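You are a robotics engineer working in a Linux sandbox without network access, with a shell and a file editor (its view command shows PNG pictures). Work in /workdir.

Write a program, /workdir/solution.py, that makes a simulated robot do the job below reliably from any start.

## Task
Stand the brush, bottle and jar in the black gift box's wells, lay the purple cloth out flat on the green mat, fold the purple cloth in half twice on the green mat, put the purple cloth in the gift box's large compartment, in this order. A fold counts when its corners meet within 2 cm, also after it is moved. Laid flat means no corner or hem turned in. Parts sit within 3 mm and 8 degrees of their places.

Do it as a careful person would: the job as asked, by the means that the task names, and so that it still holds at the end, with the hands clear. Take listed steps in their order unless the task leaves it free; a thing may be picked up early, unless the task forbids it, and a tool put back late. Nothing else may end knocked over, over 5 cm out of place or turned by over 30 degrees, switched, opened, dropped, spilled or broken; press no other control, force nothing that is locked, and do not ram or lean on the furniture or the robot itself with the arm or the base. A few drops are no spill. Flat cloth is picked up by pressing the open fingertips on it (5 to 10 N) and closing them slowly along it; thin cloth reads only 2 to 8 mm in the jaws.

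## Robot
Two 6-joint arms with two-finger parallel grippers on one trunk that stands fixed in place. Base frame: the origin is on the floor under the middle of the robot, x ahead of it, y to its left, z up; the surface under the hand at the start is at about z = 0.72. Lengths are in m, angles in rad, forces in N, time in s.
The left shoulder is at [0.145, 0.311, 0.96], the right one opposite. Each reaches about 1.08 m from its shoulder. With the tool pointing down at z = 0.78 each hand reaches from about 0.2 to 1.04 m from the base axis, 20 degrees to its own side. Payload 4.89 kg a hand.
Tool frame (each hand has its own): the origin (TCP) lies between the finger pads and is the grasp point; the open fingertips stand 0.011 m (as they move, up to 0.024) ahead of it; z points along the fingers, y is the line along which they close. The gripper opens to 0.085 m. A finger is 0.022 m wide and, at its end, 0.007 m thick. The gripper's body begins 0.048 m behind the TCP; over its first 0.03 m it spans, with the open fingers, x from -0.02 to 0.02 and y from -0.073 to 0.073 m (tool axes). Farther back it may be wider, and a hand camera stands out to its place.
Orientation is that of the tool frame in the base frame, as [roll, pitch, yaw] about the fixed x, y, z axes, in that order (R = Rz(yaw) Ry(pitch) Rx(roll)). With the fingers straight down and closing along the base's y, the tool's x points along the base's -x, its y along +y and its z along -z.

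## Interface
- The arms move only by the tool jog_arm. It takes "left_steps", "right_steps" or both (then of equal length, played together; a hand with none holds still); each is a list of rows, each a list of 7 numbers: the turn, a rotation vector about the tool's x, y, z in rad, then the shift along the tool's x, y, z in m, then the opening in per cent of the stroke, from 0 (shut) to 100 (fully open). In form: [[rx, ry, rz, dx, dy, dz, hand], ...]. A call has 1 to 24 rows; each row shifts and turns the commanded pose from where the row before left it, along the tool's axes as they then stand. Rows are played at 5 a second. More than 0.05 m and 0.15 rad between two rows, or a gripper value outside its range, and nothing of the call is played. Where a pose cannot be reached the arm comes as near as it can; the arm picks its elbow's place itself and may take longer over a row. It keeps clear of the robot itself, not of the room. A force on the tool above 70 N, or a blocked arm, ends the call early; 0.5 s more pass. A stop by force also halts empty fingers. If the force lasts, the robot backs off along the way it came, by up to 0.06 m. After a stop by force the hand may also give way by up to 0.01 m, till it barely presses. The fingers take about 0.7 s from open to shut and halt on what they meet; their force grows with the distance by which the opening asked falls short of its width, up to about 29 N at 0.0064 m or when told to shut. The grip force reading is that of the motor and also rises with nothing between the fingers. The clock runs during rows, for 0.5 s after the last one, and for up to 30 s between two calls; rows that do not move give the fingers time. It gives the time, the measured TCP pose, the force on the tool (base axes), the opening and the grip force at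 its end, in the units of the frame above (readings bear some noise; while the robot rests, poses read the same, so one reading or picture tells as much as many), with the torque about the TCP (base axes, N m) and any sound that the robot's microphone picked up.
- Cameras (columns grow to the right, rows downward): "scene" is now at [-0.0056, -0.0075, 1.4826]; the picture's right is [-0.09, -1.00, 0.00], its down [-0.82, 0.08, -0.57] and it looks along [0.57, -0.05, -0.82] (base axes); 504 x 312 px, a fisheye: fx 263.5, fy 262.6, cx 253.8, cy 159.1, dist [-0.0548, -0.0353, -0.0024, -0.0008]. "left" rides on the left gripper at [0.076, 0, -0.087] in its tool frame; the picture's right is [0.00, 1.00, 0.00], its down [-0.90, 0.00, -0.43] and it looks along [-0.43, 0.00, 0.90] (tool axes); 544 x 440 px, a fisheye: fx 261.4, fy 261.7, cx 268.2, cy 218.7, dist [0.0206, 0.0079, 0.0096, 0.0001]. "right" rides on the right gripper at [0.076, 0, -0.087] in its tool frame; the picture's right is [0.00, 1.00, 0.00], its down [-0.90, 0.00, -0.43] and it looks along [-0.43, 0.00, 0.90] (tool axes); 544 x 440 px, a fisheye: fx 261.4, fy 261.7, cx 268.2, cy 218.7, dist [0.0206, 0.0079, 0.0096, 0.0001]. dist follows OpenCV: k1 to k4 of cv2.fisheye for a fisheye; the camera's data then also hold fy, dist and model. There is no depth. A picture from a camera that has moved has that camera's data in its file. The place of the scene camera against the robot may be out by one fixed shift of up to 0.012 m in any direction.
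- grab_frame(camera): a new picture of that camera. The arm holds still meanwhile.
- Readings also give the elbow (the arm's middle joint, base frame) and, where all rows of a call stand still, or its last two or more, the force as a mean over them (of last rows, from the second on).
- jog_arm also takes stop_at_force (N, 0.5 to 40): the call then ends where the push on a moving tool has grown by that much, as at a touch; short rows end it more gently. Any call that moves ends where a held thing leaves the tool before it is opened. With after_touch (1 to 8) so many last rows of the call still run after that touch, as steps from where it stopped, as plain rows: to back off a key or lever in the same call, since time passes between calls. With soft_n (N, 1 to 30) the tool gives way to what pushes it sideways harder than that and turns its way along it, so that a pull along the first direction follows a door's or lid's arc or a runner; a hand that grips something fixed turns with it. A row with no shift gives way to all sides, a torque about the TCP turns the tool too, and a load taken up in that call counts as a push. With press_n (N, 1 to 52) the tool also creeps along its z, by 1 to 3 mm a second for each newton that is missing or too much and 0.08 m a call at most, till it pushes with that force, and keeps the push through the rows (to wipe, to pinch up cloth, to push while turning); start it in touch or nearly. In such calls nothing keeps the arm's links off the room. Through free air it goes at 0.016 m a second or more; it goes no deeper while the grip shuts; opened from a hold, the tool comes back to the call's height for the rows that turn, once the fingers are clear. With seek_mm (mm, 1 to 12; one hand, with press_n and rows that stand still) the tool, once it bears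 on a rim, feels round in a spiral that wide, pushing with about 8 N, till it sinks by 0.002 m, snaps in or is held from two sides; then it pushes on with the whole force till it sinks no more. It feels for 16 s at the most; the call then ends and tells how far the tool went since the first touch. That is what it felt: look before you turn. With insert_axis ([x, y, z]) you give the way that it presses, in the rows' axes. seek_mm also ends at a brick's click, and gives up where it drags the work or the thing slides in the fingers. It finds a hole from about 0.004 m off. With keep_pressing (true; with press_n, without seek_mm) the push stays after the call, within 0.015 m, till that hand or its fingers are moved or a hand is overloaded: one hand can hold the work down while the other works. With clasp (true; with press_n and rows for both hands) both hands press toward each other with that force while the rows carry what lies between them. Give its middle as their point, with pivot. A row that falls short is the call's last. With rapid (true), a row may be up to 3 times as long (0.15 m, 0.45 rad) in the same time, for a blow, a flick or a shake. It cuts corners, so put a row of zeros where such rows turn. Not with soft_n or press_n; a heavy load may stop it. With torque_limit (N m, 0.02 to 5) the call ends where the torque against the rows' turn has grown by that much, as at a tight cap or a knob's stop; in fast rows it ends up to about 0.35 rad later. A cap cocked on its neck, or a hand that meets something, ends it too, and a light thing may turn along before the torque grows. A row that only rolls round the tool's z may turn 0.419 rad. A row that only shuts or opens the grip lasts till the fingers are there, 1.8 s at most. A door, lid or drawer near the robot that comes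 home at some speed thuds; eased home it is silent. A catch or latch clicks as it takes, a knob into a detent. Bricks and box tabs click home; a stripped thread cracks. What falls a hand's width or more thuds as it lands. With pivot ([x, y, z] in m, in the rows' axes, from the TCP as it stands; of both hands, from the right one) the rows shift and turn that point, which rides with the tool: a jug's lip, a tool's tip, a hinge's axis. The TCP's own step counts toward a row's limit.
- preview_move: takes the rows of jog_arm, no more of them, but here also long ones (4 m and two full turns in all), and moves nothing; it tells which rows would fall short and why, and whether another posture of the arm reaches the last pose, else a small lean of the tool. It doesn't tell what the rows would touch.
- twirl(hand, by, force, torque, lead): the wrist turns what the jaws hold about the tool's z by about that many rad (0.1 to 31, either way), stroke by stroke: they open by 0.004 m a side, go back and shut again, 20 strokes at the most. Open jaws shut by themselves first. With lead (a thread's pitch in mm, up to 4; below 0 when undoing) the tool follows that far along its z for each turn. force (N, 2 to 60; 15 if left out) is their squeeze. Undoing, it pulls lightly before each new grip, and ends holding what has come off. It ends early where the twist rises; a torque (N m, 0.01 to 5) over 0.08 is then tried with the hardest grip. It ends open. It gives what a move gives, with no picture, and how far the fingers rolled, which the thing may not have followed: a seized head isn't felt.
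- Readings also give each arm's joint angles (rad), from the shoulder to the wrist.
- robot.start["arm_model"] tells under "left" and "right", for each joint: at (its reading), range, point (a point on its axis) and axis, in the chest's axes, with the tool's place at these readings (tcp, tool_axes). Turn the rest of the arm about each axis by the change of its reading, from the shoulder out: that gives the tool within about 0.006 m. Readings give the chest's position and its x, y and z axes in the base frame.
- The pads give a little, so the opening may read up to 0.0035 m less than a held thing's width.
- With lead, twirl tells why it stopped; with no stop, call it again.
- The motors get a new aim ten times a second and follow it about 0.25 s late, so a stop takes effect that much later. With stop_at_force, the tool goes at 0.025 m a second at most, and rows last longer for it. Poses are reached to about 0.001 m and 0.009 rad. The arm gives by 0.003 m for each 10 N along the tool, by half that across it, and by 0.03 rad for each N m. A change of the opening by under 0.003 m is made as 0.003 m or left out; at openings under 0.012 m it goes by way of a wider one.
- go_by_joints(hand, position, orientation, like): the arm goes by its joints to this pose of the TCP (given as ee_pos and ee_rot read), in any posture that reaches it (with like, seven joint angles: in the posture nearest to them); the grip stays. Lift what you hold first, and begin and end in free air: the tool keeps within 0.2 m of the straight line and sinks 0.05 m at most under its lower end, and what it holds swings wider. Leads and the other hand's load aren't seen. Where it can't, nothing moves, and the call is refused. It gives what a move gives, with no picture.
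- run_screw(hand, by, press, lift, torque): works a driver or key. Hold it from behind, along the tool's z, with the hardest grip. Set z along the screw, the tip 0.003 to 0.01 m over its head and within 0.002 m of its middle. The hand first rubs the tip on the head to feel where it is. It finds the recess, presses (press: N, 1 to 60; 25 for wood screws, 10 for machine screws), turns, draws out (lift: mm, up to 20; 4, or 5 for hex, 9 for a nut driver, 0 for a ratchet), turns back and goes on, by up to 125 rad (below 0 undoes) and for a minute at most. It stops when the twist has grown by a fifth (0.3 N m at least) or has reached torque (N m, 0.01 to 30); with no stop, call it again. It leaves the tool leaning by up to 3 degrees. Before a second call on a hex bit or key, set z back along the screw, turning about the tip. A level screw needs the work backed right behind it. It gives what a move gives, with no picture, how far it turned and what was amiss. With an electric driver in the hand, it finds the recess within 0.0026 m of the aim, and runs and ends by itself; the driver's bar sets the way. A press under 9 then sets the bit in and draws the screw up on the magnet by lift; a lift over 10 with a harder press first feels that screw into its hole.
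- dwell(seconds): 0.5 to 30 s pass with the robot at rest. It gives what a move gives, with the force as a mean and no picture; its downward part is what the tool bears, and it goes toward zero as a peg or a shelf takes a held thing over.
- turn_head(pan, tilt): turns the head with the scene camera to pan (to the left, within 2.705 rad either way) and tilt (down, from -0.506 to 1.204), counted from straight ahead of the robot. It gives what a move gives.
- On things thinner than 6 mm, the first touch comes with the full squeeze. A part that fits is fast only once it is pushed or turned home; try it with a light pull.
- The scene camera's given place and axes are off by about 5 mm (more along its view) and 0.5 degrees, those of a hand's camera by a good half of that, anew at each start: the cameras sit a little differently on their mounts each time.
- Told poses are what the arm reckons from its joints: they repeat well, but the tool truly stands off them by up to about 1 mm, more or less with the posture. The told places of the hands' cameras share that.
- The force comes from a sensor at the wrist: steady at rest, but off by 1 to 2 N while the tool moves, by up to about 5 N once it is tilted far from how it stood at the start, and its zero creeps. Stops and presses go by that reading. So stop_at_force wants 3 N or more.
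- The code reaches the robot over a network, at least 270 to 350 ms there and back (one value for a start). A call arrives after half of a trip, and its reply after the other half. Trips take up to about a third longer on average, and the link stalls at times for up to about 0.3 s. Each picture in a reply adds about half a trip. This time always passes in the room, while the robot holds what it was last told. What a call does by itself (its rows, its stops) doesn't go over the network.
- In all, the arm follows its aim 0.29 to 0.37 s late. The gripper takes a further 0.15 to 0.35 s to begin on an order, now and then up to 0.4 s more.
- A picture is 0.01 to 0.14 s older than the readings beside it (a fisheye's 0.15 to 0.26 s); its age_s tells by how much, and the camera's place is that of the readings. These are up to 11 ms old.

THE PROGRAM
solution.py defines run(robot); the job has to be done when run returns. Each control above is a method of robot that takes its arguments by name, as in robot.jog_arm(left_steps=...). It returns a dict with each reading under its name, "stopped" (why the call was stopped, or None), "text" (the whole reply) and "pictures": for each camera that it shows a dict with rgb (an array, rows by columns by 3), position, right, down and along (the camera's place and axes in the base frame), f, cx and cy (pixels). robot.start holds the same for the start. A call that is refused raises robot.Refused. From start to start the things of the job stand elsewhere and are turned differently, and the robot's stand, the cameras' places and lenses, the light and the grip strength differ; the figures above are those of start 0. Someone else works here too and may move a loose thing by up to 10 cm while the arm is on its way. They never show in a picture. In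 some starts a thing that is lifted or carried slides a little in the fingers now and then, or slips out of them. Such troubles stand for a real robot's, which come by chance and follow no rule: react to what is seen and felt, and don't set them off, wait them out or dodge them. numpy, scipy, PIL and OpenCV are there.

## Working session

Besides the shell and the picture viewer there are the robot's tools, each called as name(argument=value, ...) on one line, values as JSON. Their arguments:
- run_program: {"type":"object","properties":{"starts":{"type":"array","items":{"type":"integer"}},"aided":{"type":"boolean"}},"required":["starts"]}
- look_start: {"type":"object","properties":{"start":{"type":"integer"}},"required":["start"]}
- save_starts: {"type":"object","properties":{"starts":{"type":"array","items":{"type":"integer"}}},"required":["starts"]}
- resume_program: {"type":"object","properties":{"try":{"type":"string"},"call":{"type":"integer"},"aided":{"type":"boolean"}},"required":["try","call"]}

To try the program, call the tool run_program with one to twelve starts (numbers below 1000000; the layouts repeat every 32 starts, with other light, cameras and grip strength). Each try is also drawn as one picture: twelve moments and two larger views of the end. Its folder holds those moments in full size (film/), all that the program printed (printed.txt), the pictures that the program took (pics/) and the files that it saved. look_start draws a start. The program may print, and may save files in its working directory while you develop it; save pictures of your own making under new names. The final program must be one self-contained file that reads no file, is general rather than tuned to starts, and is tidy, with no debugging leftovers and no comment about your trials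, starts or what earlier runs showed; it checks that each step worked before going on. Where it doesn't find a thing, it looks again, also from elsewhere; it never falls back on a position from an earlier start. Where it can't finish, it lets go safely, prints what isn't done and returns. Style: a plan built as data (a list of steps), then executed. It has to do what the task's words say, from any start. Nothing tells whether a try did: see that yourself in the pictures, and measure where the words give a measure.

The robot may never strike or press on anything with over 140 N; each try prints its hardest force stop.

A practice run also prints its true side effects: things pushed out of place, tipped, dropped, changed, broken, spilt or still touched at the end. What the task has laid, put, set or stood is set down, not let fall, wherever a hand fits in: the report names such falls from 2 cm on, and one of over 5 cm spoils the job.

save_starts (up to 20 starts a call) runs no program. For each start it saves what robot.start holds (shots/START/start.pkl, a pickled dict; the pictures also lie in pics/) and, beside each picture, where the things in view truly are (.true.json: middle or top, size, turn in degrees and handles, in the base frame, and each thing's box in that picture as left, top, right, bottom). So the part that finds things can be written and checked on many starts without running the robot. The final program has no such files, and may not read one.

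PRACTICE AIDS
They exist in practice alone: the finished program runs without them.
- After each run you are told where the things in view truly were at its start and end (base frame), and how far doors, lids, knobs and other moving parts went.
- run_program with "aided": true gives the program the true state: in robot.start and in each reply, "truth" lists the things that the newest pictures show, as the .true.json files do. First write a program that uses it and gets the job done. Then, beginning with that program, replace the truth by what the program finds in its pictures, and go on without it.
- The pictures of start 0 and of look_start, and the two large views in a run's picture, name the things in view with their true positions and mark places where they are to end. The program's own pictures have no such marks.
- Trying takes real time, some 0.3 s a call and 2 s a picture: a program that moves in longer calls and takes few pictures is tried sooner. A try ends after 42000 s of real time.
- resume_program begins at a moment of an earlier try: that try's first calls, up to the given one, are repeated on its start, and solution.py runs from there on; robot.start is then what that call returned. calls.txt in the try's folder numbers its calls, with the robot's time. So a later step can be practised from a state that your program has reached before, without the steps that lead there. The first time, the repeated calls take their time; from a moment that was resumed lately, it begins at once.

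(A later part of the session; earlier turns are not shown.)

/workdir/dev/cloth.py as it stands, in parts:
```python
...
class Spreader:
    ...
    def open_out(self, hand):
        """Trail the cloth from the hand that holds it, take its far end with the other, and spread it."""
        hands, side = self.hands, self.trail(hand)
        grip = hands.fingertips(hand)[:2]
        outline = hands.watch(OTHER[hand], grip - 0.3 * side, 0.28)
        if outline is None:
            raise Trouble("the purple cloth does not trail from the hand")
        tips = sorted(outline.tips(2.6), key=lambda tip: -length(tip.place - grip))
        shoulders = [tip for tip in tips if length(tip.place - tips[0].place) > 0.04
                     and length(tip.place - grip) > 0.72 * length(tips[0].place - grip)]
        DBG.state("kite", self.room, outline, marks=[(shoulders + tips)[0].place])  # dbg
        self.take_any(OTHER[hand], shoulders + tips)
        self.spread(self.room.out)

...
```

run_program(starts=[4,8,9,10,13,16,19,20,21,25,27,31], aided=true)

```text
start 4: the program ran to its end; ended at 557 s after 236 calls; force stops 0; side effects: none; picture: runs/013_start4/film.png
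truly, at the start (base frame, m): black gift box middle [0.513, -0.368, 0.743], turned -93.0 degrees; velvet brush middle [0.376, -0.25, 0.743], turned -173.0 degrees; cleaner bottle middle [0.329, -0.432, 0.766], turned 108.0 degrees; stylus gel jar middle [0.341, -0.353, 0.74], turned 72.0 degrees; purple cloth middle [0.636, 0.308, 0.742], its own corners [[0.543, 0.268, 0.721], [0.634, 0.323, 0.721], [0.65, 0.391, 0.722], [0.638, 0.231, 0.721]], 21% lying open; green mat top [0.44, 0.01, 0.72], turned -90.0 degrees; gift box's large compartment top [0.515, -0.323, 0.732], turned -93.0 degrees; care set board middle [0.458, -0.366, 0.724], turned -93.0 degrees; orange t-shirt middle [0.741, -0.602, 0.752], its own corners (two of the hem, then the upper outer ends) [[0.745, -0.681, 0.721], [0.737, -0.609, 0.721], [0.839, -0.553, 0.721], [0.664, -0.657, 0.721]], the middle of its top edge [0.763, -0.518, 0.725], 20% lying open
truly, at the end (base frame, m): black gift box middle [0.513, -0.368, 0.743], turned -93.0 degrees; velvet brush middle [0.376, -0.25, 0.743], turned -173.0 degrees; cleaner bottle middle [0.329, -0.432, 0.766], turned 108.0 degrees; stylus gel jar middle [0.341, -0.353, 0.74], turned 72.0 degrees; purple cloth middle [0.636, 0.308, 0.742], its own corners [[0.543, 0.268, 0.721], [0.634, 0.323, 0.721], [0.65, 0.391, 0.722], [0.638, 0.231, 0.721]], 21% lying open; green mat top [0.44, 0.01, 0.72], turned -90.0 degrees; gift box's large compartment top [0.515, -0.323, 0.732], turned -93.0 degrees

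start 8: the program ran to its end; ended at 549 s after 242 calls; force stops 0; side effects: none; picture: runs/013_start8/film.png
truly, at the start (base frame, m): black gift box middle [0.733, 0.214, 0.743], turned 86.0 degrees; velvet brush middle [0.896, 0.095, 0.743], turned -147.0 degrees; cleaner bottle middle [0.894, 0.18, 0.766], turned -3.0 degrees; stylus gel jar middle [0.899, 0.253, 0.74], turned -101.0 degrees; purple cloth middle [0.455, -0.531, 0.737], its own corners [[0.56, -0.538, 0.766], [0.45, -0.533, 0.721], [0.385, -0.631, 0.721], [0.499, -0.439, 0.721]], 24% lying open; green mat top [0.76, -0.21, 0.72], turned 90.0 degrees; gift box's large compartment top [0.73, 0.169, 0.732], turned 86.0 degrees; paperback book middle [0.528, 0.68, 0.93], turned 90.0 degrees; paperback book middle [0.533, 0.682, 0.906], turned 94.0 degrees; paperback book middle [0.528, 0.677, 0.879], turned 91.0 degrees; paperback book middle [0.528, 0.678, 0.852], turned 91.0 degrees; orange t-shirt middle [0.459, 0.402, 0.752], its own corners (two of the hem, then the upper outer ends) [[0.455, 0.481, 0.721], [0.463, 0.409, 0.721], [0.361, 0.353, 0.721], [0.536, 0.457, 0.721]], the middle of its top edge [0.437, 0.318, 0.725], 20% lying open
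truly, at the end (base frame, m): black gift box middle [0.733, 0.214, 0.743], turned 86.0 degrees; velvet brush middle [0.896, 0.095, 0.743], turned -147.0 degrees; cleaner bottle middle [0.894, 0.18, 0.766], turned -3.0 degrees; stylus gel jar middle [0.899, 0.253, 0.74], turned -101.0 degrees; purple cloth middle [0.748, 0.159, 0.744], its own corners [[0.751, 0.238, 0.733], [0.737, 0.202, 0.733], [0.683, 0.216, 0.733], [0.739, 0.229, 0.733]], 22% lying open; green mat top [0.76, -0.21, 0.72], turned 90.0 degrees; gift box's large compartment top [0.73, 0.169, 0.732], turned 86.0 degrees; care set board middle [0.788, 0.21, 0.724], turned 86.0 degrees; orange t-shirt middle [0.459, 0.402, 0.752], its own corners (two of the hem, then the upper outer ends) [[0.455, 0.481, 0.721], [0.463, 0.409, 0.721], [0.361, 0.353, 0.721], [0.536, 0.457, 0.721]], the middle of its top edge [0.437, 0.318, 0.725], 20% lying open

start 9: the program ran to its end; ended at 587 s after 236 calls; force stops 0; side effects: none; picture: runs/013_start9/film.png
truly, at the start (base frame, m): black gift box middle [0.562, -0.319, 0.743], turned 156.0 degrees; velvet brush middle [0.337, -0.239, 0.743], turned -16.0 degrees; cleaner bottle middle [0.335, -0.392, 0.766], turned -95.0 degrees; stylus gel jar middle [0.329, -0.471, 0.74], turned -95.0 degrees; purple cloth middle [0.7, 0.307, 0.743], its own corners [[0.605, 0.272, 0.721], [0.705, 0.296, 0.721], [0.753, 0.392, 0.725], [0.719, 0.233, 0.721]], 18% lying open; green mat top [0.44, 0.01, 0.72], turned -90.0 degrees; gift box's large compartment top [0.604, -0.337, 0.732], turned 156.0 degrees; orange t-shirt middle [0.741, -0.602, 0.752], its own corners (two of the hem, then the upper outer ends) [[0.745, -0.681, 0.721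], [0.737, -0.609, 0.721], [0.839, -0.553, 0.721], [0.664, -0.657, 0.721]], the middle of its top edge [0.763, -0.518, 0.725], 20% lying open; care set board middle [0.456, -0.357, 0.724], turned -95.0 degrees
truly, at the end (base frame, m): black gift box middle [0.562, -0.319, 0.743], turned 156.0 degrees; velvet brush middle [0.337, -0.239, 0.743], turned -16.0 degrees; cleaner bottle middle [0.335, -0.392, 0.766], turned -95.0 degrees; stylus gel jar middle [0.329, -0.471, 0.74], turned -95.0 degrees; purple cloth middle [0.7, 0.307, 0.743], its own corners [[0.605, 0.272, 0.721], [0.705, 0.296, 0.721], [0.753, 0.392, 0.725], [0.719, 0.233, 0.721]], 18% lying open; green mat top [0.44, 0.01, 0.72], turned -90.0 degrees; gift box's large compartment top [0.604, -0.337, 0.732], turned 156.0 degrees

start 10: the program ran to its end; ended at 573 s after 274 calls; force stops 0; side effects: none; picture: runs/013_start10/film.png
truly, at the start (base frame, m): black gift box middle [0.69, 0.172, 0.743], turned -87.0 degrees; velvet brush middle [0.903, 0.105, 0.743], turned -180.0 degrees; cleaner bottle middle [0.899, -0.031, 0.736], turned -2.0 degrees; stylus gel jar middle [0.859, 0.244, 0.74], turned 88.0 degrees; purple cloth middle [0.564, -0.538, 0.742], its own corners [[0.654, -0.496, 0.721], [0.551, -0.524, 0.721], [0.49, -0.629, 0.721], [0.544, -0.448, 0.725]], 19% lying open; green mat top [0.76, -0.21, 0.72], turned 90.0 degrees; gift box's large compartment top [0.688, 0.217, 0.732], turned -87.0 degrees; care set board middle [0.785, 0.18, 0.724], turned 90.0 degrees; orange t-shirt middle [0.459, 0.402, 0.752], its own corners (two of the hem, then the upper outer ends) [[0.455, 0.481, 0.721], [0.463, 0.409, 0.721], [0.361, 0.353, 0.721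], [0.536, 0.457, 0.721]], the middle of its top edge [0.437, 0.318, 0.725], 20% lying open
truly, at the end (base frame, m): black gift box middle [0.69, 0.172, 0.743], turned -87.0 degrees; velvet brush middle [0.903, 0.105, 0.743], turned -180.0 degrees; cleaner bottle middle [0.899, -0.031, 0.736], turned -2.0 degrees; purple cloth middle [0.35, -0.201, 0.73], its own corners [[0.459, -0.068, 0.721], [0.351, -0.146, 0.721], [0.292, -0.306, 0.723], [0.333, -0.235, 0.721]], 33% lying open; green mat top [0.76, -0.21, 0.72], turned 90.0 degrees; gift box's large compartment top [0.688, 0.217, 0.732], turned -87.0 degrees; recorder leaflet middle [0.301, -0.355, 0.527], turned 90.0 degrees

start 13: the program ran to its end; ended at 600 s after 257 calls; force stops 0; side effects: none; picture: runs/013_start13/film.png
truly, at the start (base frame, m): black gift box middle [0.537, -0.314, 0.743], turned 160.0 degrees; velvet brush middle [0.337, -0.295, 0.743], turned -2.0 degrees; cleaner bottle middle [0.332, -0.415, 0.766], turned -92.0 degrees; stylus gel jar middle [0.367, -0.489, 0.74], turned -63.0 degrees; purple cloth middle [0.73, 0.31, 0.741], its own corners [[0.623, 0.308, 0.726], [0.736, 0.311, 0.721], [0.825, 0.399, 0.724], [0.692, 0.253, 0.721]], 19% lying open; green mat top [0.44, 0.01, 0.72], turned -90.0 degrees; gift box's large compartment top [0.579, -0.329, 0.732], turned 160.0 degrees; care set board middle [0.452, -0.374, 0.724], turned -92.0 degrees; orange t-shirt middle [0.741, -0.602, 0.752], its own corners (two of the hem, then the upper outer ends) [[0.745, -0.681, 0.721], [0.737, -0.609, 0.721], [0.839, -0.553, 0.721], [0.664, -0.657, 0.721]], the middle of its top edge [0.763, -0.518, 0.725], 20% lying open
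truly, at the end (base frame, m): black gift box middle [0.537, -0.314, 0.743], turned 160.0 degrees; velvet brush middle [0.337, -0.295, 0.743], turned -2.0 degrees; cleaner bottle middle [0.332, -0.415, 0.766], turned -92.0 degrees; stylus gel jar middle [0.367, -0.489, 0.74], turned -63.0 degrees; purple cloth middle [0.578, -0.305, 0.744], its own corners [[0.613, -0.376, 0.74], [0.595, -0.349, 0.736], [0.641, -0.371, 0.745], [0.634, -0.37, 0.735]], 20% lying open; green mat top [0.44, 0.01, 0.72], turned -90.0 degrees; gift box's large compartment top [0.579, -0.329, 0.732], turned 160.0 degrees; care set board middle [0.452, -0.374, 0.724], turned -92.0 degrees; orange t-shirt middle [0.741, -0.602, 0.752], its own corners (two of the hem, then the upper outer ends) [[0.745, -0.681, 0.721], [0.737, -0.609, 0.721], [0.839, -0.553, 0.721], [0.664, -0.657, 0.721]], the middle of its top edge [0.763, -0.518, 0.725], 20% lying open
truly, parts that move: white carton left bottom flap turns from 90 (shut) to 0 (open) degrees: 0 at the start, 0 to 0 on the way, 0 at the end; white carton front bottom flap turns from 90 (shut) to 0 (open) degrees: 0 at the start, 0 to 0 on the way, 0 at the end; white carton back bottom flap turns from 90 (shut) to 0 (open) degrees: 0 at the start, 0 to 0 on the way, 0 at the end

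start 16: the program ran to its end; ended at 624 s after 240 calls; force stops 0; side effects: none; picture: runs/013_start16/film.png
truly, at the start (base frame, m): black gift box middle [0.723, -0.01, 0.743], turned 82.0 degrees; velvet brush middle [0.87, -0.178, 0.743], turned -118.0 degrees; cleaner bottle middle [0.918, 0.026, 0.766], turned 174.0 degrees; stylus gel jar middle [0.91, 0.099, 0.74], turned 37.0 degrees; purple cloth middle [0.451, -0.755, 0.737], its own corners [[0.579, -0.744, 0.722], [0.472, -0.747, 0.721], [0.356, -0.854, 0.721], [0.448, -0.664, 0.721]], 30% lying open; green mat top [0.76, -0.41, 0.72], turned 90.0 degrees; gift box's large compartment top [0.717, -0.054, 0.732], turned 82.0 degrees; paperback book middle [0.528, 0.48, 0.93], turned 90.0 degrees; paperback book middle [0.533, 0.482, 0.906], turned 94.0 degrees; paperback book middle [0.528, 0.477, 0.879], turned 91.0 degrees; paperback book middle [0.528, 0.478, 0.852], turned 91.0 degrees; orange t-shirt middle [0.459, 0.202, 0.752], its own corners (two of the hem, then the upper outer ends) [[0.455, 0.281, 0.721], [0.463, 0.209, 0.721], [0.361, 0.153, 0.721], [0.536, 0.257, 0.721]], the middle of its top edge [0.437, 0.118, 0.725], 20% lying open
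truly, at the end (base frame, m): black gift box middle [0.558, -0.052, 0.735], turned 90.0 degrees; velvet brush middle [0.94, -0.158, 0.743], turned -111.0 degrees; cleaner bottle middle [0.962, 0.051, 0.766], turned -179.0 degrees; stylus gel jar middle [0.944, 0.122, 0.74], turned 44.0 degrees; purple cloth middle [0.516, -0.184, 0.731], its own corners [[0.39, -0.045, 0.721], [0.395, -0.316, 0.74], [0.652, -0.316, 0.721], [0.608, -0.086, 0.725]], 87% lying open; green mat top [0.76, -0.41, 0.72], turned 90.0 degrees; gift box's large compartment top [0.558, -0.097, 0.724], turned 90.0 degrees; care set board middle [0.83, -0.011, 0.724], turned 89.0 degrees; orange t-shirt middle [0.457, 0.201, 0.751], its own corners (two of the hem, then the upper outer ends) [[0.455, 0.281, 0.721], [0.463, 0.209, 0.721], [0.36, 0.154, 0.721], [0.536, 0.257, 0.721]], the middle of its top edge [0.414, 0.123, 0.724], 20% lying open; carton leaflet middle [0.301, 0.005, 0.553], turned 90.0 degrees

start 19: the program ran to its end; ended at 639 s after 291 calls; force stops 1, the hardest at 70 N; side effects: none; picture: runs/013_start19/film.png
truly, at the start (base frame, m): black gift box middle [0.73, -0.039, 0.743], turned 92.0 degrees; velvet brush middle [0.917, -0.118, 0.743], turned -169.0 degrees; cleaner bottle middle [0.937, 0.0, 0.766], turned 154.0 degrees; stylus gel jar middle [0.9, 0.094, 0.74], turned -51.0 degrees; purple cloth middle [0.58, -0.675, 0.74], its own corners [[0.721, -0.648, 0.727], [0.583, -0.673, 0.721], [0.52, -0.789, 0.721], [0.568, -0.591, 0.721]], 29% lying open; green mat top [0.81, -0.36, 0.72], turned 90.0 degrees; gift box's large compartment top [0.731, -0.084, 0.732], turned 92.0 degrees; paperback book middle [0.578, 0.53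, 0.93], turned 90.0 degrees; paperback book middle [0.583, 0.532, 0.906], turned 94.0 degrees; paperback book middle [0.578, 0.527, 0.879], turned 91.0 degrees; paperback book middle [0.578, 0.528, 0.852], turned 91.0 degrees; orange t-shirt middle [0.509, 0.252, 0.752], its own corners (two of the hem, then the upper outer ends) [[0.505, 0.331, 0.721], [0.513, 0.259, 0.721], [0.411, 0.203, 0.721], [0.586, 0.307, 0.721]], the middle of its top edge [0.487, 0.168, 0.725], 20% lying open
truly, at the end (base frame, m): black gift box middle [0.545, -0.521, 0.735], turned 163.0 degrees; velvet brush middle [0.918, -0.117, 0.743], turned -169.0 degrees; stylus gel jar middle [0.9, 0.094, 0.74], turned -51.0 degrees; purple cloth middle [0.575, -0.163, 0.724], its own corners [[0.592, 0.031, 0.721], [0.44, -0.186, 0.721], [0.593, -0.321, 0.747], [0.461, -0.151, 0.727]], 48% lying open; green mat top [0.81, -0.36, 0.72], turned 90.0 degrees; gift box's large compartment top [0.588, -0.534, 0.724], turned 163.0 degrees; care set board middle [0.801, 0.002, 0.724], turned 99.0 degrees; orange t-shirt middle [0.509, 0.252, 0.752], its own corners (two of the hem, then the upper outer ends) [[0.505, 0.331, 0.721], [0.513, 0.259, 0.721], [0.411, 0.203, 0.721], [0.586, 0.307, 0.721]], the middle of its top edge [0.487, 0.168, 0.725], 20% lying open; carton leaflet middle [0.351, 0.055, 0.553], turned 90.0 degrees; recorder leaflet middle [0.351, -0.505, 0.527], turned 90.0 degrees

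start 20: the program ran to its end; ended at 642 s after 268 calls; force stops 5, the hardest at 82 N; side effects: none; picture: runs/013_start20/film.png
truly, at the start (base frame, m): black gift box middle [0.675, 0.063, 0.743], turned 89.0 degrees; velvet brush middle [0.913, 0.026, 0.741], turned 73.0 degrees; cleaner bottle middle [0.871, 0.209, 0.766], turned 126.0 degrees; stylus gel jar middle [0.811, 0.245, 0.74], turned 2.0 degrees; purple cloth middle [0.501, -0.531, 0.743], its own corners [[0.612, -0.538, 0.726], [0.498, -0.522, 0.721], [0.406, -0.61, 0.722], [0.539, -0.47, 0.721]], 19% lying open; green mat top [0.76, -0.21, 0.72], turned 90.0 degrees; gift box's large compartment top [0.674, 0.018, 0.732], turned 89.0 degrees; care set board middle [0.762, 0.168, 0.724], turned 99.0 degrees; orange t-shirt middle [0.459, 0.402, 0.752], its own corners (two of the hem, then the upper outer ends) [[0.455, 0.481, 0.721], [0.463, 0.409, 0.721], [0.361, 0.353, 0.721], [0.536, 0.457, 0.721]], the middle of its top edge [0.437, 0.318, 0.725], 20% lying open
truly, at the end (base frame, m): black gift box middle [0.675, 0.063, 0.743], turned 89.0 degrees; velvet brush middle [0.913, 0.026, 0.741], turned 73.0 degrees; cleaner bottle middle [0.871, 0.209, 0.766], turned 126.0 degrees; purple cloth middle [0.422, -0.321, 0.724], its own corners [[0.309, -0.468, 0.721], [0.314, -0.209, 0.731], [0.558, -0.166, 0.723], [0.555, -0.441, 0.748]], 91% lying open; green mat top [0.76, -0.21, 0.72], turned 90.0 degrees; gift box's large compartment top [0.674, 0.018, 0.732], turned 89.0 degrees; recorder leaflet middle [0.301, -0.355, 0.527], turned 90.0 degrees

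start 21: the program ran to its end; ended at 532 s after 236 calls; force stops 0; side effects: none; picture: runs/013_start21/film.png
truly, at the start (base frame, m): black gift box middle [0.48, -0.365, 0.743], turned -84.0 degrees; velvet brush middle [0.29, -0.248, 0.743], turned -155.0 degrees; cleaner bottle middle [0.34, -0.412, 0.766], turned 31.0 degrees; stylus gel jar middle [0.326, -0.35, 0.74], turned -129.0 degrees; purple cloth middle [0.67, 0.315, 0.74], its own corners [[0.574, 0.264, 0.721], [0.659, 0.326, 0.721], [0.751, 0.434, 0.725], [0.684, 0.228, 0.721]], 23% lying open; green mat top [0.44, 0.01, 0.72], turned -90.0 degrees; gift box's large compartment top [0.476, -0.321, 0.732], turned -84.0 degrees; care set board middle [0.426, -0.371, 0.724], turned -84.0 degrees; orange t-shirt middle [0.74, -0.602, 0.752], its own corners (two of the hem, then the upper outer ends) [[0.745, -0.681, 0.721], [0.737, -0.609, 0.721], [0.839, -0.553, 0.721], [0.664, -0.657, 0.721]], the middle of its top edge [0.763, -0.519, 0.725], 20% lying open
truly, at the end (base frame, m): black gift box middle [0.48, -0.365, 0.743], turned -84.0 degrees; velvet brush middle [0.29, -0.248, 0.743], turned -155.0 degrees; cleaner bottle middle [0.34, -0.412, 0.766], turned 31.0 degrees; stylus gel jar middle [0.326, -0.35, 0.74], turned -129.0 degrees; purple cloth middle [0.67, 0.315, 0.74], its own corners [[0.574, 0.264, 0.721], [0.659, 0.326, 0.721], [0.751, 0.434, 0.725], [0.684, 0.228, 0.721]], 23% lying open; green mat top [0.44, 0.01, 0.72], turned -90.0 degrees; gift box's large compartment top [0.476, -0.321, 0.732], turned -84.0 degrees

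start 25: the program ran to its end; ended at 619 s after 266 calls; force stops 1, the hardest at 70 N; side effects: none; picture: runs/013_start25/film.png
truly, at the start (base frame, m): black gift box middle [0.492, -0.672, 0.743], turned 102.0 degrees; velvet brush middle [0.357, -0.424, 0.743], turned -135.0 degrees; cleaner bottle middle [0.308, -0.692, 0.766], turned 123.0 degrees; stylus gel jar middle [0.33, -0.549, 0.74], turned 147.0 degrees; purple cloth middle [0.672, 0.102, 0.74], its own corners [[0.561, 0.078, 0.721], [0.658, 0.106, 0.721], [0.776, 0.203, 0.721], [0.645, 0.035, 0.743]], 21% lying open; green mat top [0.44, -0.19, 0.72], turned -90.0 degrees; gift box's large compartment top [0.501, -0.716, 0.732], turned 102.0 degrees; care set board middle [0.44, -0.572, 0.724], turned -92.0 degrees
truly, at the end (base frame, m): black gift box middle [0.492, -0.672, 0.743], turned 102.0 degrees; velvet brush middle [0.357, -0.424, 0.743], turned -135.0 degrees; cleaner bottle middle [0.308, -0.692, 0.766], turned 123.0 degrees; stylus gel jar middle [0.33, -0.549, 0.74], turned 147.0 degrees; purple cloth middle [0.49, -0.682, 0.743], its own corners [[0.452, -0.766, 0.733], [0.435, -0.724, 0.744], [0.466, -0.771, 0.755], [0.431, -0.763, 0.737]], 25% lying open; green mat top [0.44, -0.19, 0.72], turned -90.0 degrees; gift box's large compartment top [0.501, -0.716, 0.732], turned 102.0 degrees; care set board middle [0.44, -0.572, 0.724], turned -92.0 degrees; orange t-shirt middle [0.741, -0.802, 0.752], its own corners (two of the hem, then the upper outer ends) [[0.745, -0.881, 0.721], [0.737, -0.809, 0.721], [0.839, -0.753, 0.721], [0.664, -0.857, 0.721]], the middle of its top edge [0.763, -0.718, 0.725], 20% lying open
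truly, parts that move: white carton left bottom flap turns from 90 (shut) to 0 (open) degrees: 0 at the start, 0 to 0 on the way, 0 at the end; white carton front bottom flap turns from 90 (shut) to 0 (open) degrees: 0 at the start, 0 to 0 on the way, 0 at the end; white carton back bottom flap turns from 90 (shut) to 0 (open) degrees: 0 at the start, 0 to 0 on the way, 0 at the end

start 27: the program ran to its end; ended at 508 s after 236 calls; force stops 0; side effects: none; picture: runs/013_start27/film.png
truly, at the start (base frame, m): black gift box middle [0.686, 0.294, 0.743], turned -100.0 degrees; velvet brush middle [0.881, 0.024, 0.743], turned 174.0 degrees; cleaner bottle middle [0.85, 0.227, 0.766], turned 68.0 degrees; stylus gel jar middle [0.907, 0.306, 0.74], turned 84.0 degrees; purple cloth middle [0.492, -0.516, 0.741], its own corners [[0.604, -0.489, 0.721], [0.502, -0.508, 0.721], [0.405, -0.621, 0.721], [0.501, -0.434, 0.725]], 23% lying open; green mat top [0.76, -0.21, 0.72], turned 90.0 degrees; gift box's large compartment top [0.694, 0.339, 0.732], turned -100.0 degrees; care set board middle [0.777, 0.195, 0.724], turned 84.0 degrees; orange t-shirt middle [0.459, 0.402, 0.752], its own corners (two of the hem, then the upper outer ends) [[0.455, 0.481, 0.721], [0.463, 0.409, 0.721], [0.361, 0.353, 0.721], [0.536, 0.457, 0.721]], the middle of its top edge [0.437, 0.318, 0.725], 20% lying open
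truly, at the end (base frame, m): black gift box middle [0.686, 0.294, 0.743], turned -100.0 degrees; velvet brush middle [0.881, 0.024, 0.743], turned 174.0 degrees; cleaner bottle middle [0.85, 0.227, 0.766], turned 68.0 degrees; purple cloth middle [0.492, -0.516, 0.741], its own corners [[0.604, -0.489, 0.721], [0.502, -0.508, 0.721], [0.405, -0.621, 0.721], [0.501, -0.434, 0.725]], 23% lying open; green mat top [0.76, -0.21, 0.72], turned 90.0 degrees; gift box's large compartment top [0.694, 0.339, 0.732], turned -100.0 degrees; paperback book middle [0.528, 0.68, 0.93], turned 90.0 degrees; paperback book middle [0.533, 0.682, 0.906], turned 94.0 degrees; paperback book middle [0.528, 0.677, 0.879], turned 91.0 degrees; paperback book middle [0.528, 0.678, 0.852], turned 91.0 degrees; orange t-shirt middle [0.459, 0.402, 0.752], its own corners (two of the hem, then the upper outer ends) [[0.455, 0.481, 0.721], [0.463, 0.409, 0.721], [0.361, 0.353, 0.721], [0.536, 0.457, 0.721]], the middle of its top edge [0.437, 0.318, 0.725], 20% lying open; recorder leaflet middle [0.301, -0.355, 0.527], turned 90.0 degrees

start 31: the program ran to its end; ended at 643 s after 241 calls; force stops 0; side effects: none; picture: runs/013_start31/film.png
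truly, at the start (base frame, m): black gift box middle [0.901, -0.123, 0.743], turned -118.0 degrees; velvet brush middle [0.649, -0.219, 0.742], turned 34.0 degrees; cleaner bottle middle [0.752, -0.344, 0.766], turned -13.0 degrees; stylus gel jar middle [0.849, -0.429, 0.74], turned -45.0 degrees; purple cloth middle [0.527, 0.383, 0.739], its own corners [[0.468, 0.293, 0.721], [0.519, 0.368, 0.721], [0.529, 0.518, 0.721], [0.539, 0.314, 0.745]], 19% lying open; green mat top [0.587, 0.035, 0.72], turned -45.0 degrees; gift box's large compartment top [0.922, -0.083, 0.732], turned -118.0 degrees
truly, at the end (base frame, m): black gift box middle [0.901, -0.123, 0.743], turned -118.0 degrees; purple cloth middle [0.596, 0.105, 0.722], its own corners [[0.613, -0.099, 0.728], [0.426, 0.09, 0.721], [0.576, 0.316, 0.723], [0.794, 0.116, 0.721]], 98% lying open; green mat top [0.587, 0.035, 0.72], turned -45.0 degrees; gift box's large compartment top [0.922, -0.083, 0.732], turned -118.0 degrees; care set board middle [0.845, -0.258, 0.724], turned -45.0 degrees
truly, parts that move: white carton left bottom flap turns from 90 (shut) to 0 (open) degrees: 0 at the start, 0 to 0 on the way, 0 at the end; white carton back bottom flap turns from 90 (shut) to 0 (open) degrees: 0 at the start, 0 to 0 on the way, 0 at the end
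```

```bash
cd /workdir; for s in 4 8 9 10 13 16 19 20 21 25 27 31; do echo "== $s"; grep -E " (heap|kite|hem|rough|FOLDED.|TROUBLE|real|fold. pinch|stow pinch|home|again) ?" runs/013_start$s/log.txt | grep -v "best hem" | sed -E 's/ v [0-9]+ open ([0-9.]+).*/ \1/; s/  +/ /g; s/the purple cloth/cloth/' | tr '\n' '|' | cut -c1-900; echo; done
```

```text
== 4
 100.8 heap 0.21| 105.4 TROUBLE cloth has been moved| 110.8 heap 0.21| 115.4 TROUBLE cloth has been moved| 120.7 heap 0.21| 125.2 TROUBLE cloth has been moved| 130.5 heap 0.21| 134.9 TROUBLE cloth has been moved| 140.0 heap 0.21| 144.4 TROUBLE cloth has been moved| 149.5 heap 0.21| 153.9 TROUBLE cloth has been moved| 158.9 heap 0.21| 163.3 TROUBLE cloth has been moved| 168.4 heap 0.21| 172.7 TROUBLE cloth has been moved| 177.9 heap 0.21| 182.3 TROUBLE cloth has been moved| 187.4 heap 0.21| 191.9 TROUBLE cloth has been moved| 197.2 heap 0.21| 201.8 TROUBLE cloth has been moved| 206.9 heap 0.21| 211.2 TROUBLE cloth has been moved| 216.3 heap 0.21| 220.9 TROUBLE cloth has been moved| 226.2 heap 0.21| 230.6 TROUBLE cloth has been moved| 235.6 heap 0.21| 240.0 TROUBLE cloth has been moved| 245.1 heap 0.21| 249.7 TROUBLE cloth has been moved| 254.9 heap 0.21| 259.4 TROUBLE cloth has been moved

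== 8
 98.6 heap 0.24| 127.8 kite 0.34| 166.5 hem 0.43| 225.7 hem 0.7| 271.7 hem 0.66| 320.1 hem 0.94| 380.1 rough 0.98| 423.5 FOLDED1 [(35, [-11, -11, 31]), (45, [-44, -2, 7])]| 439.3 fold2 pinch 0.003 0.038 10 0.0| 451.0 again 0.44| 451.0 FOLDED1 [(36, [-12, -11, 32]), (47, [-45, 1, 13])]| 464.9 fold2 pinch -0.005 0.042 10 0.0| 482.9 FOLDED2 70 [[13, 5, 7], [16, 29, 32], [-40, -13, 31], [10, -21, 1]]| 515.8 stow pinch ('vertex', 0.0, 0.048, 9, 0.1)| 548.1 home [-29. 384.] off lead/left [21. 5.]| 548.1 FOLDED2 71 [[3, 29, 13], [21, -5, 13], [-25, -37, 13], [2, 14, 13]]| 548.1 real 3283.395942211151|

== 9
 104.0 heap 0.18| 108.9 TROUBLE cloth has been moved| 114.2 heap 0.18| 118.9 TROUBLE cloth has been moved| 124.3 heap 0.18| 128.9 TROUBLE cloth has been moved| 134.4 heap 0.18| 139.2 TROUBLE cloth has been moved| 144.6 heap 0.18| 149.4 TROUBLE cloth has been moved| 154.8 heap 0.18| 159.6 TROUBLE cloth has been moved| 164.9 heap 0.18| 169.7 TROUBLE cloth has been moved| 175.1 heap 0.18| 179.8 TROUBLE cloth has been moved| 185.2 heap 0.18| 189.8 TROUBLE cloth has been moved| 195.2 heap 0.18| 200.0 TROUBLE cloth has been moved| 205.4 heap 0.18| 210.1 TROUBLE cloth has been moved| 215.5 heap 0.18| 220.5 TROUBLE cloth has been moved| 226.0 heap 0.18| 230.8 TROUBLE cloth has been moved| 236.3 heap 0.18| 241.1 TROUBLE cloth has been moved| 246.6 heap 0.18| 251.4 TROUBLE cloth has been moved| 256.9 heap 0.18| 261.7 TROUBLE cloth has been moved| 267.1 heap 0.18| 271.8 TROUBLE cloth has been moved

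== 10
 101.9 heap 0.19| 105.5 TROUBLE cloth has been moved| 109.9 heap 0.19| 113.5 TROUBLE cloth has been moved| 117.6 heap 0.19| 121.2 TROUBLE cloth has been moved| 125.4 heap 0.19| 129.1 TROUBLE cloth has been moved| 133.4 heap 0.19| 137.0 TROUBLE cloth has been moved| 141.4 heap 0.19| 145.1 TROUBLE cloth has been moved| 149.2 heap 0.19| 152.8 TROUBLE cloth has been moved| 157.2 heap 0.19| 160.8 TROUBLE cloth has been moved| 164.9 heap 0.19| 168.5 TROUBLE cloth has been moved| 172.6 heap 0.19| 176.2 TROUBLE cloth has been moved| 180.3 heap 0.19| 184.0 TROUBLE cloth has been moved| 188.1 heap 0.19| 191.7 TROUBLE cloth has been moved| 195.8 heap 0.19| 199.4 TROUBLE cloth has been moved| 203.5 heap 0.19| 207.2 TROUBLE cloth has been moved| 211.3 heap 0.19| 214.9 TROUBLE cloth has been moved| 219.0 heap 0.19| 222.6 TROUBLE cloth has been moved| 226.7 heap 0.19| 230.3 TROUBLE cloth has been moved

== 13
 100.1 heap 0.19| 129.4 kite 0.29| 167.5 hem 0.29| 215.4 heap 0.29| 246.3 kite 0.31| 286.8 hem 0.56| 333.6 rough 0.91| 333.6 hem 0.91| 392.4 rough 0.92| 392.4 hem 0.92| 444.6 rough 0.96| 487.3 FOLDED1 [(45, [35, 24, -13]), (28, [28, 0, -5])]| 501.4 fold2 pinch -0.005 0.042 7 0.08| 522.5 FOLDED2 50 [[-16, 11, 43], [-6, -12, 17], [11, -14, 9], [10, 15, 4]]| 569.5 stow pinch ('vertex', 0.0, 0.048, 9, 0.1)| 599.3 home [135. 346.] off lead/left [24. -7.]| 599.3 FOLDED2 52 [[-5, 11, 20], [27, 16, 16], [-13, -17, 25], [-9, -11, 15]]| 599.3 real 3645.30358171463|

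== 16
 101.3 heap 0.3| 132.8 kite 0.39| 176.4 hem 0.49| 185.0 TROUBLE cloth has been moved| 192.5 hem 0.49| 263.9 TROUBLE an arm was held up on its way| 272.9 heap 0.62| 303.7 kite 0.32| 344.7 heap 0.28| 379.1 kite 0.32| 425.6 hem 0.66| 468.9 TROUBLE an arm was held up on its way| 479.8 hem 0.85| 529.1 hem 0.87| 581.3 hem 0.86| 623.8 real 4345.235218763351|

== 19
 101.3 heap 0.29| 104.9 TROUBLE cloth has been moved| 108.9 heap 0.29| 112.4 TROUBLE cloth has been moved| 116.4 heap 0.29| 119.9 TROUBLE cloth has been moved| 123.8 heap 0.29| 127.3 TROUBLE cloth has been moved| 131.3 heap 0.29| 134.8 TROUBLE cloth has been moved| 138.6 heap 0.29| 142.1 TROUBLE cloth has been moved| 146.1 heap 0.29| 149.6 TROUBLE cloth has been moved| 153.6 heap 0.29| 157.1 TROUBLE cloth has been moved| 161.2 heap 0.29| 164.7 TROUBLE cloth has been moved| 168.7 heap 0.29| 172.2 TROUBLE cloth has been moved| 176.0 heap 0.29| 179.4 TROUBLE cloth has been moved| 183.4 heap 0.29| 186.9 TROUBLE cloth has been moved| 190.9 heap 0.29| 194.4 TROUBLE cloth has been moved| 198.4 heap 0.29| 201.9 TROUBLE cloth has been moved| 205.8 heap 0.29| 209.3 TROUBLE cloth has been moved| 213.3 heap 0.29| 216.8 TROUBLE cloth has been moved| 221.0 heap 0.29| 224.5 TROUBLE cloth has been moved

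== 20
 100.3 heap 0.19| 104.1 TROUBLE cloth has been moved| 108.7 heap 0.19| 139.0 kite 0.29| 188.6 hem 0.38| 231.9 TROUBLE an arm was held up on its way| 243.1 heap 0.45| 273.5 kite 0.46| 291.0 TROUBLE cloth slipped from the fingers| 302.0 TROUBLE an arm was held up on its way| 310.8 TROUBLE an arm was held up on its way| 319.4 TROUBLE an arm was held up on its way| 329.1 TROUBLE an arm was held up on its way| 334.6 TROUBLE cloth slipped from the fingers| 348.5 heap 0.24| 379.2 kite 0.36| 418.3 heap 0.39| 448.8 kite 0.47| 487.5 hem 0.69| 536.2 TROUBLE an arm was held up on its way| 546.5 hem 0.88| 597.4 hem 0.95| 637.2 TROUBLE an arm was held up on its way| 641.8 real 4546.033930540085|

== 21
 99.5 heap 0.23| 103.6 TROUBLE cloth has been moved| 108.5 heap 0.23| 112.7 TROUBLE cloth has been moved| 117.5 heap 0.23| 121.8 TROUBLE cloth has been moved| 126.9 heap 0.23| 131.3 TROUBLE cloth has been moved| 136.2 heap 0.23| 140.3 TROUBLE cloth has been moved| 145.1 heap 0.23| 149.3 TROUBLE cloth has been moved| 154.1 heap 0.23| 158.4 TROUBLE cloth has been moved| 163.5 heap 0.23| 167.6 TROUBLE cloth has been moved| 172.4 heap 0.23| 176.6 TROUBLE cloth has been moved| 181.5 heap 0.23| 185.6 TROUBLE cloth has been moved| 190.5 heap 0.23| 194.6 TROUBLE cloth has been moved| 199.5 heap 0.23| 203.6 TROUBLE cloth has been moved| 208.5 heap 0.23| 212.8 TROUBLE cloth has been moved| 217.9 heap 0.23| 222.0 TROUBLE cloth has been moved| 226.9 heap 0.23| 231.0 TROUBLE cloth has been moved| 235.8 heap 0.23| 240.0 TROUBLE cloth has been moved| 244.9 heap 0.23| 249.0 TROUBLE cloth has been moved|

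== 25
 104.4 heap 0.21| 135.2 kite 0.32| 174.7 hem 0.39| 224.2 hem 0.75| 273.5 rough 0.9| 273.5 hem 0.9| 337.6 rough 0.94| 337.6 hem 0.94| 389.9 rough 0.97| 435.8 FOLDED1 [(49, [48, 10, -8]), (12, [-3, 5, 10])]| 455.3 fold2 pinch 0.003 0.038 10 0.0| 471.0 again 0.51| 471.0 FOLDED1 [(50, [47, 13, -9]), (16, [4, 5, 15])]| 498.9 fold2 pinch -0.005 0.042 10 0.0| 514.8 again 0.5| 514.8 FOLDED1 [(50, [47, 15, -9]), (9, [0, 9, 0])]| 533.9 fold2 pinch 0.003 0.042 10 0.08| 556.1 FOLDED2 52 [[-9, 20, 1], [1, -30, 9], [-9, 8, 23], [16, 2, 12]]| 588.7 stow pinch ('open', -0.005, 0.048, 9, 0.14)| 618.0 home [ 63. 501.] off lead/left [4. 1.]| 618.0 FOLDED2 57 [[-4, 11, 13], [4, -34, 24], [-16, 19, 35], [16, 4, 17]]| 618.0 real 3454.1522793769836|

== 27
 103.4 heap 0.23| 107.3 TROUBLE cloth has been moved| 111.9 heap 0.23| 115.8 TROUBLE cloth has been moved| 120.4 heap 0.23| 124.3 TROUBLE cloth has been moved| 128.9 heap 0.23| 132.8 TROUBLE cloth has been moved| 137.4 heap 0.23| 141.2 TROUBLE cloth has been moved| 145.6 heap 0.23| 149.5 TROUBLE cloth has been moved| 154.1 heap 0.23| 157.9 TROUBLE cloth has been moved| 162.5 heap 0.23| 166.4 TROUBLE cloth has been moved| 171.0 heap 0.23| 175.0 TROUBLE cloth has been moved| 179.8 heap 0.23| 183.6 TROUBLE cloth has been moved| 188.2 heap 0.23| 192.0 TROUBLE cloth has been moved| 196.6 heap 0.23| 200.5 TROUBLE cloth has been moved| 205.2 heap 0.23| 209.2 TROUBLE cloth has been moved| 213.8 heap 0.23| 217.7 TROUBLE cloth has been moved| 222.2 heap 0.23| 226.2 TROUBLE cloth has been moved| 230.9 heap 0.23| 234.8 TROUBLE cloth has been moved| 239.4 heap 0.23| 243.2 TROUBLE cloth has been moved

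== 31
 100.4 heap 0.19| 136.4 kite 0.36| 175.0 heap 0.43| 211.4 kite 0.39| 250.4 heap 0.37| 285.4 kite 0.25| 324.9 heap 0.35| 357.3 kite 0.33| 402.6 hem 0.61| 468.6 rough 0.91| 468.6 hem 0.91| 535.1 rough 0.9| 535.1 hem 0.9| 593.8 hem 0.91| 642.5 real 4063.2645721435547|
```

```bash
cd /workdir; python dev/grid.py 013 125 "heap|kite|hem|rough|fold|stowed|again"
```

```text
(2000, 2750)
```

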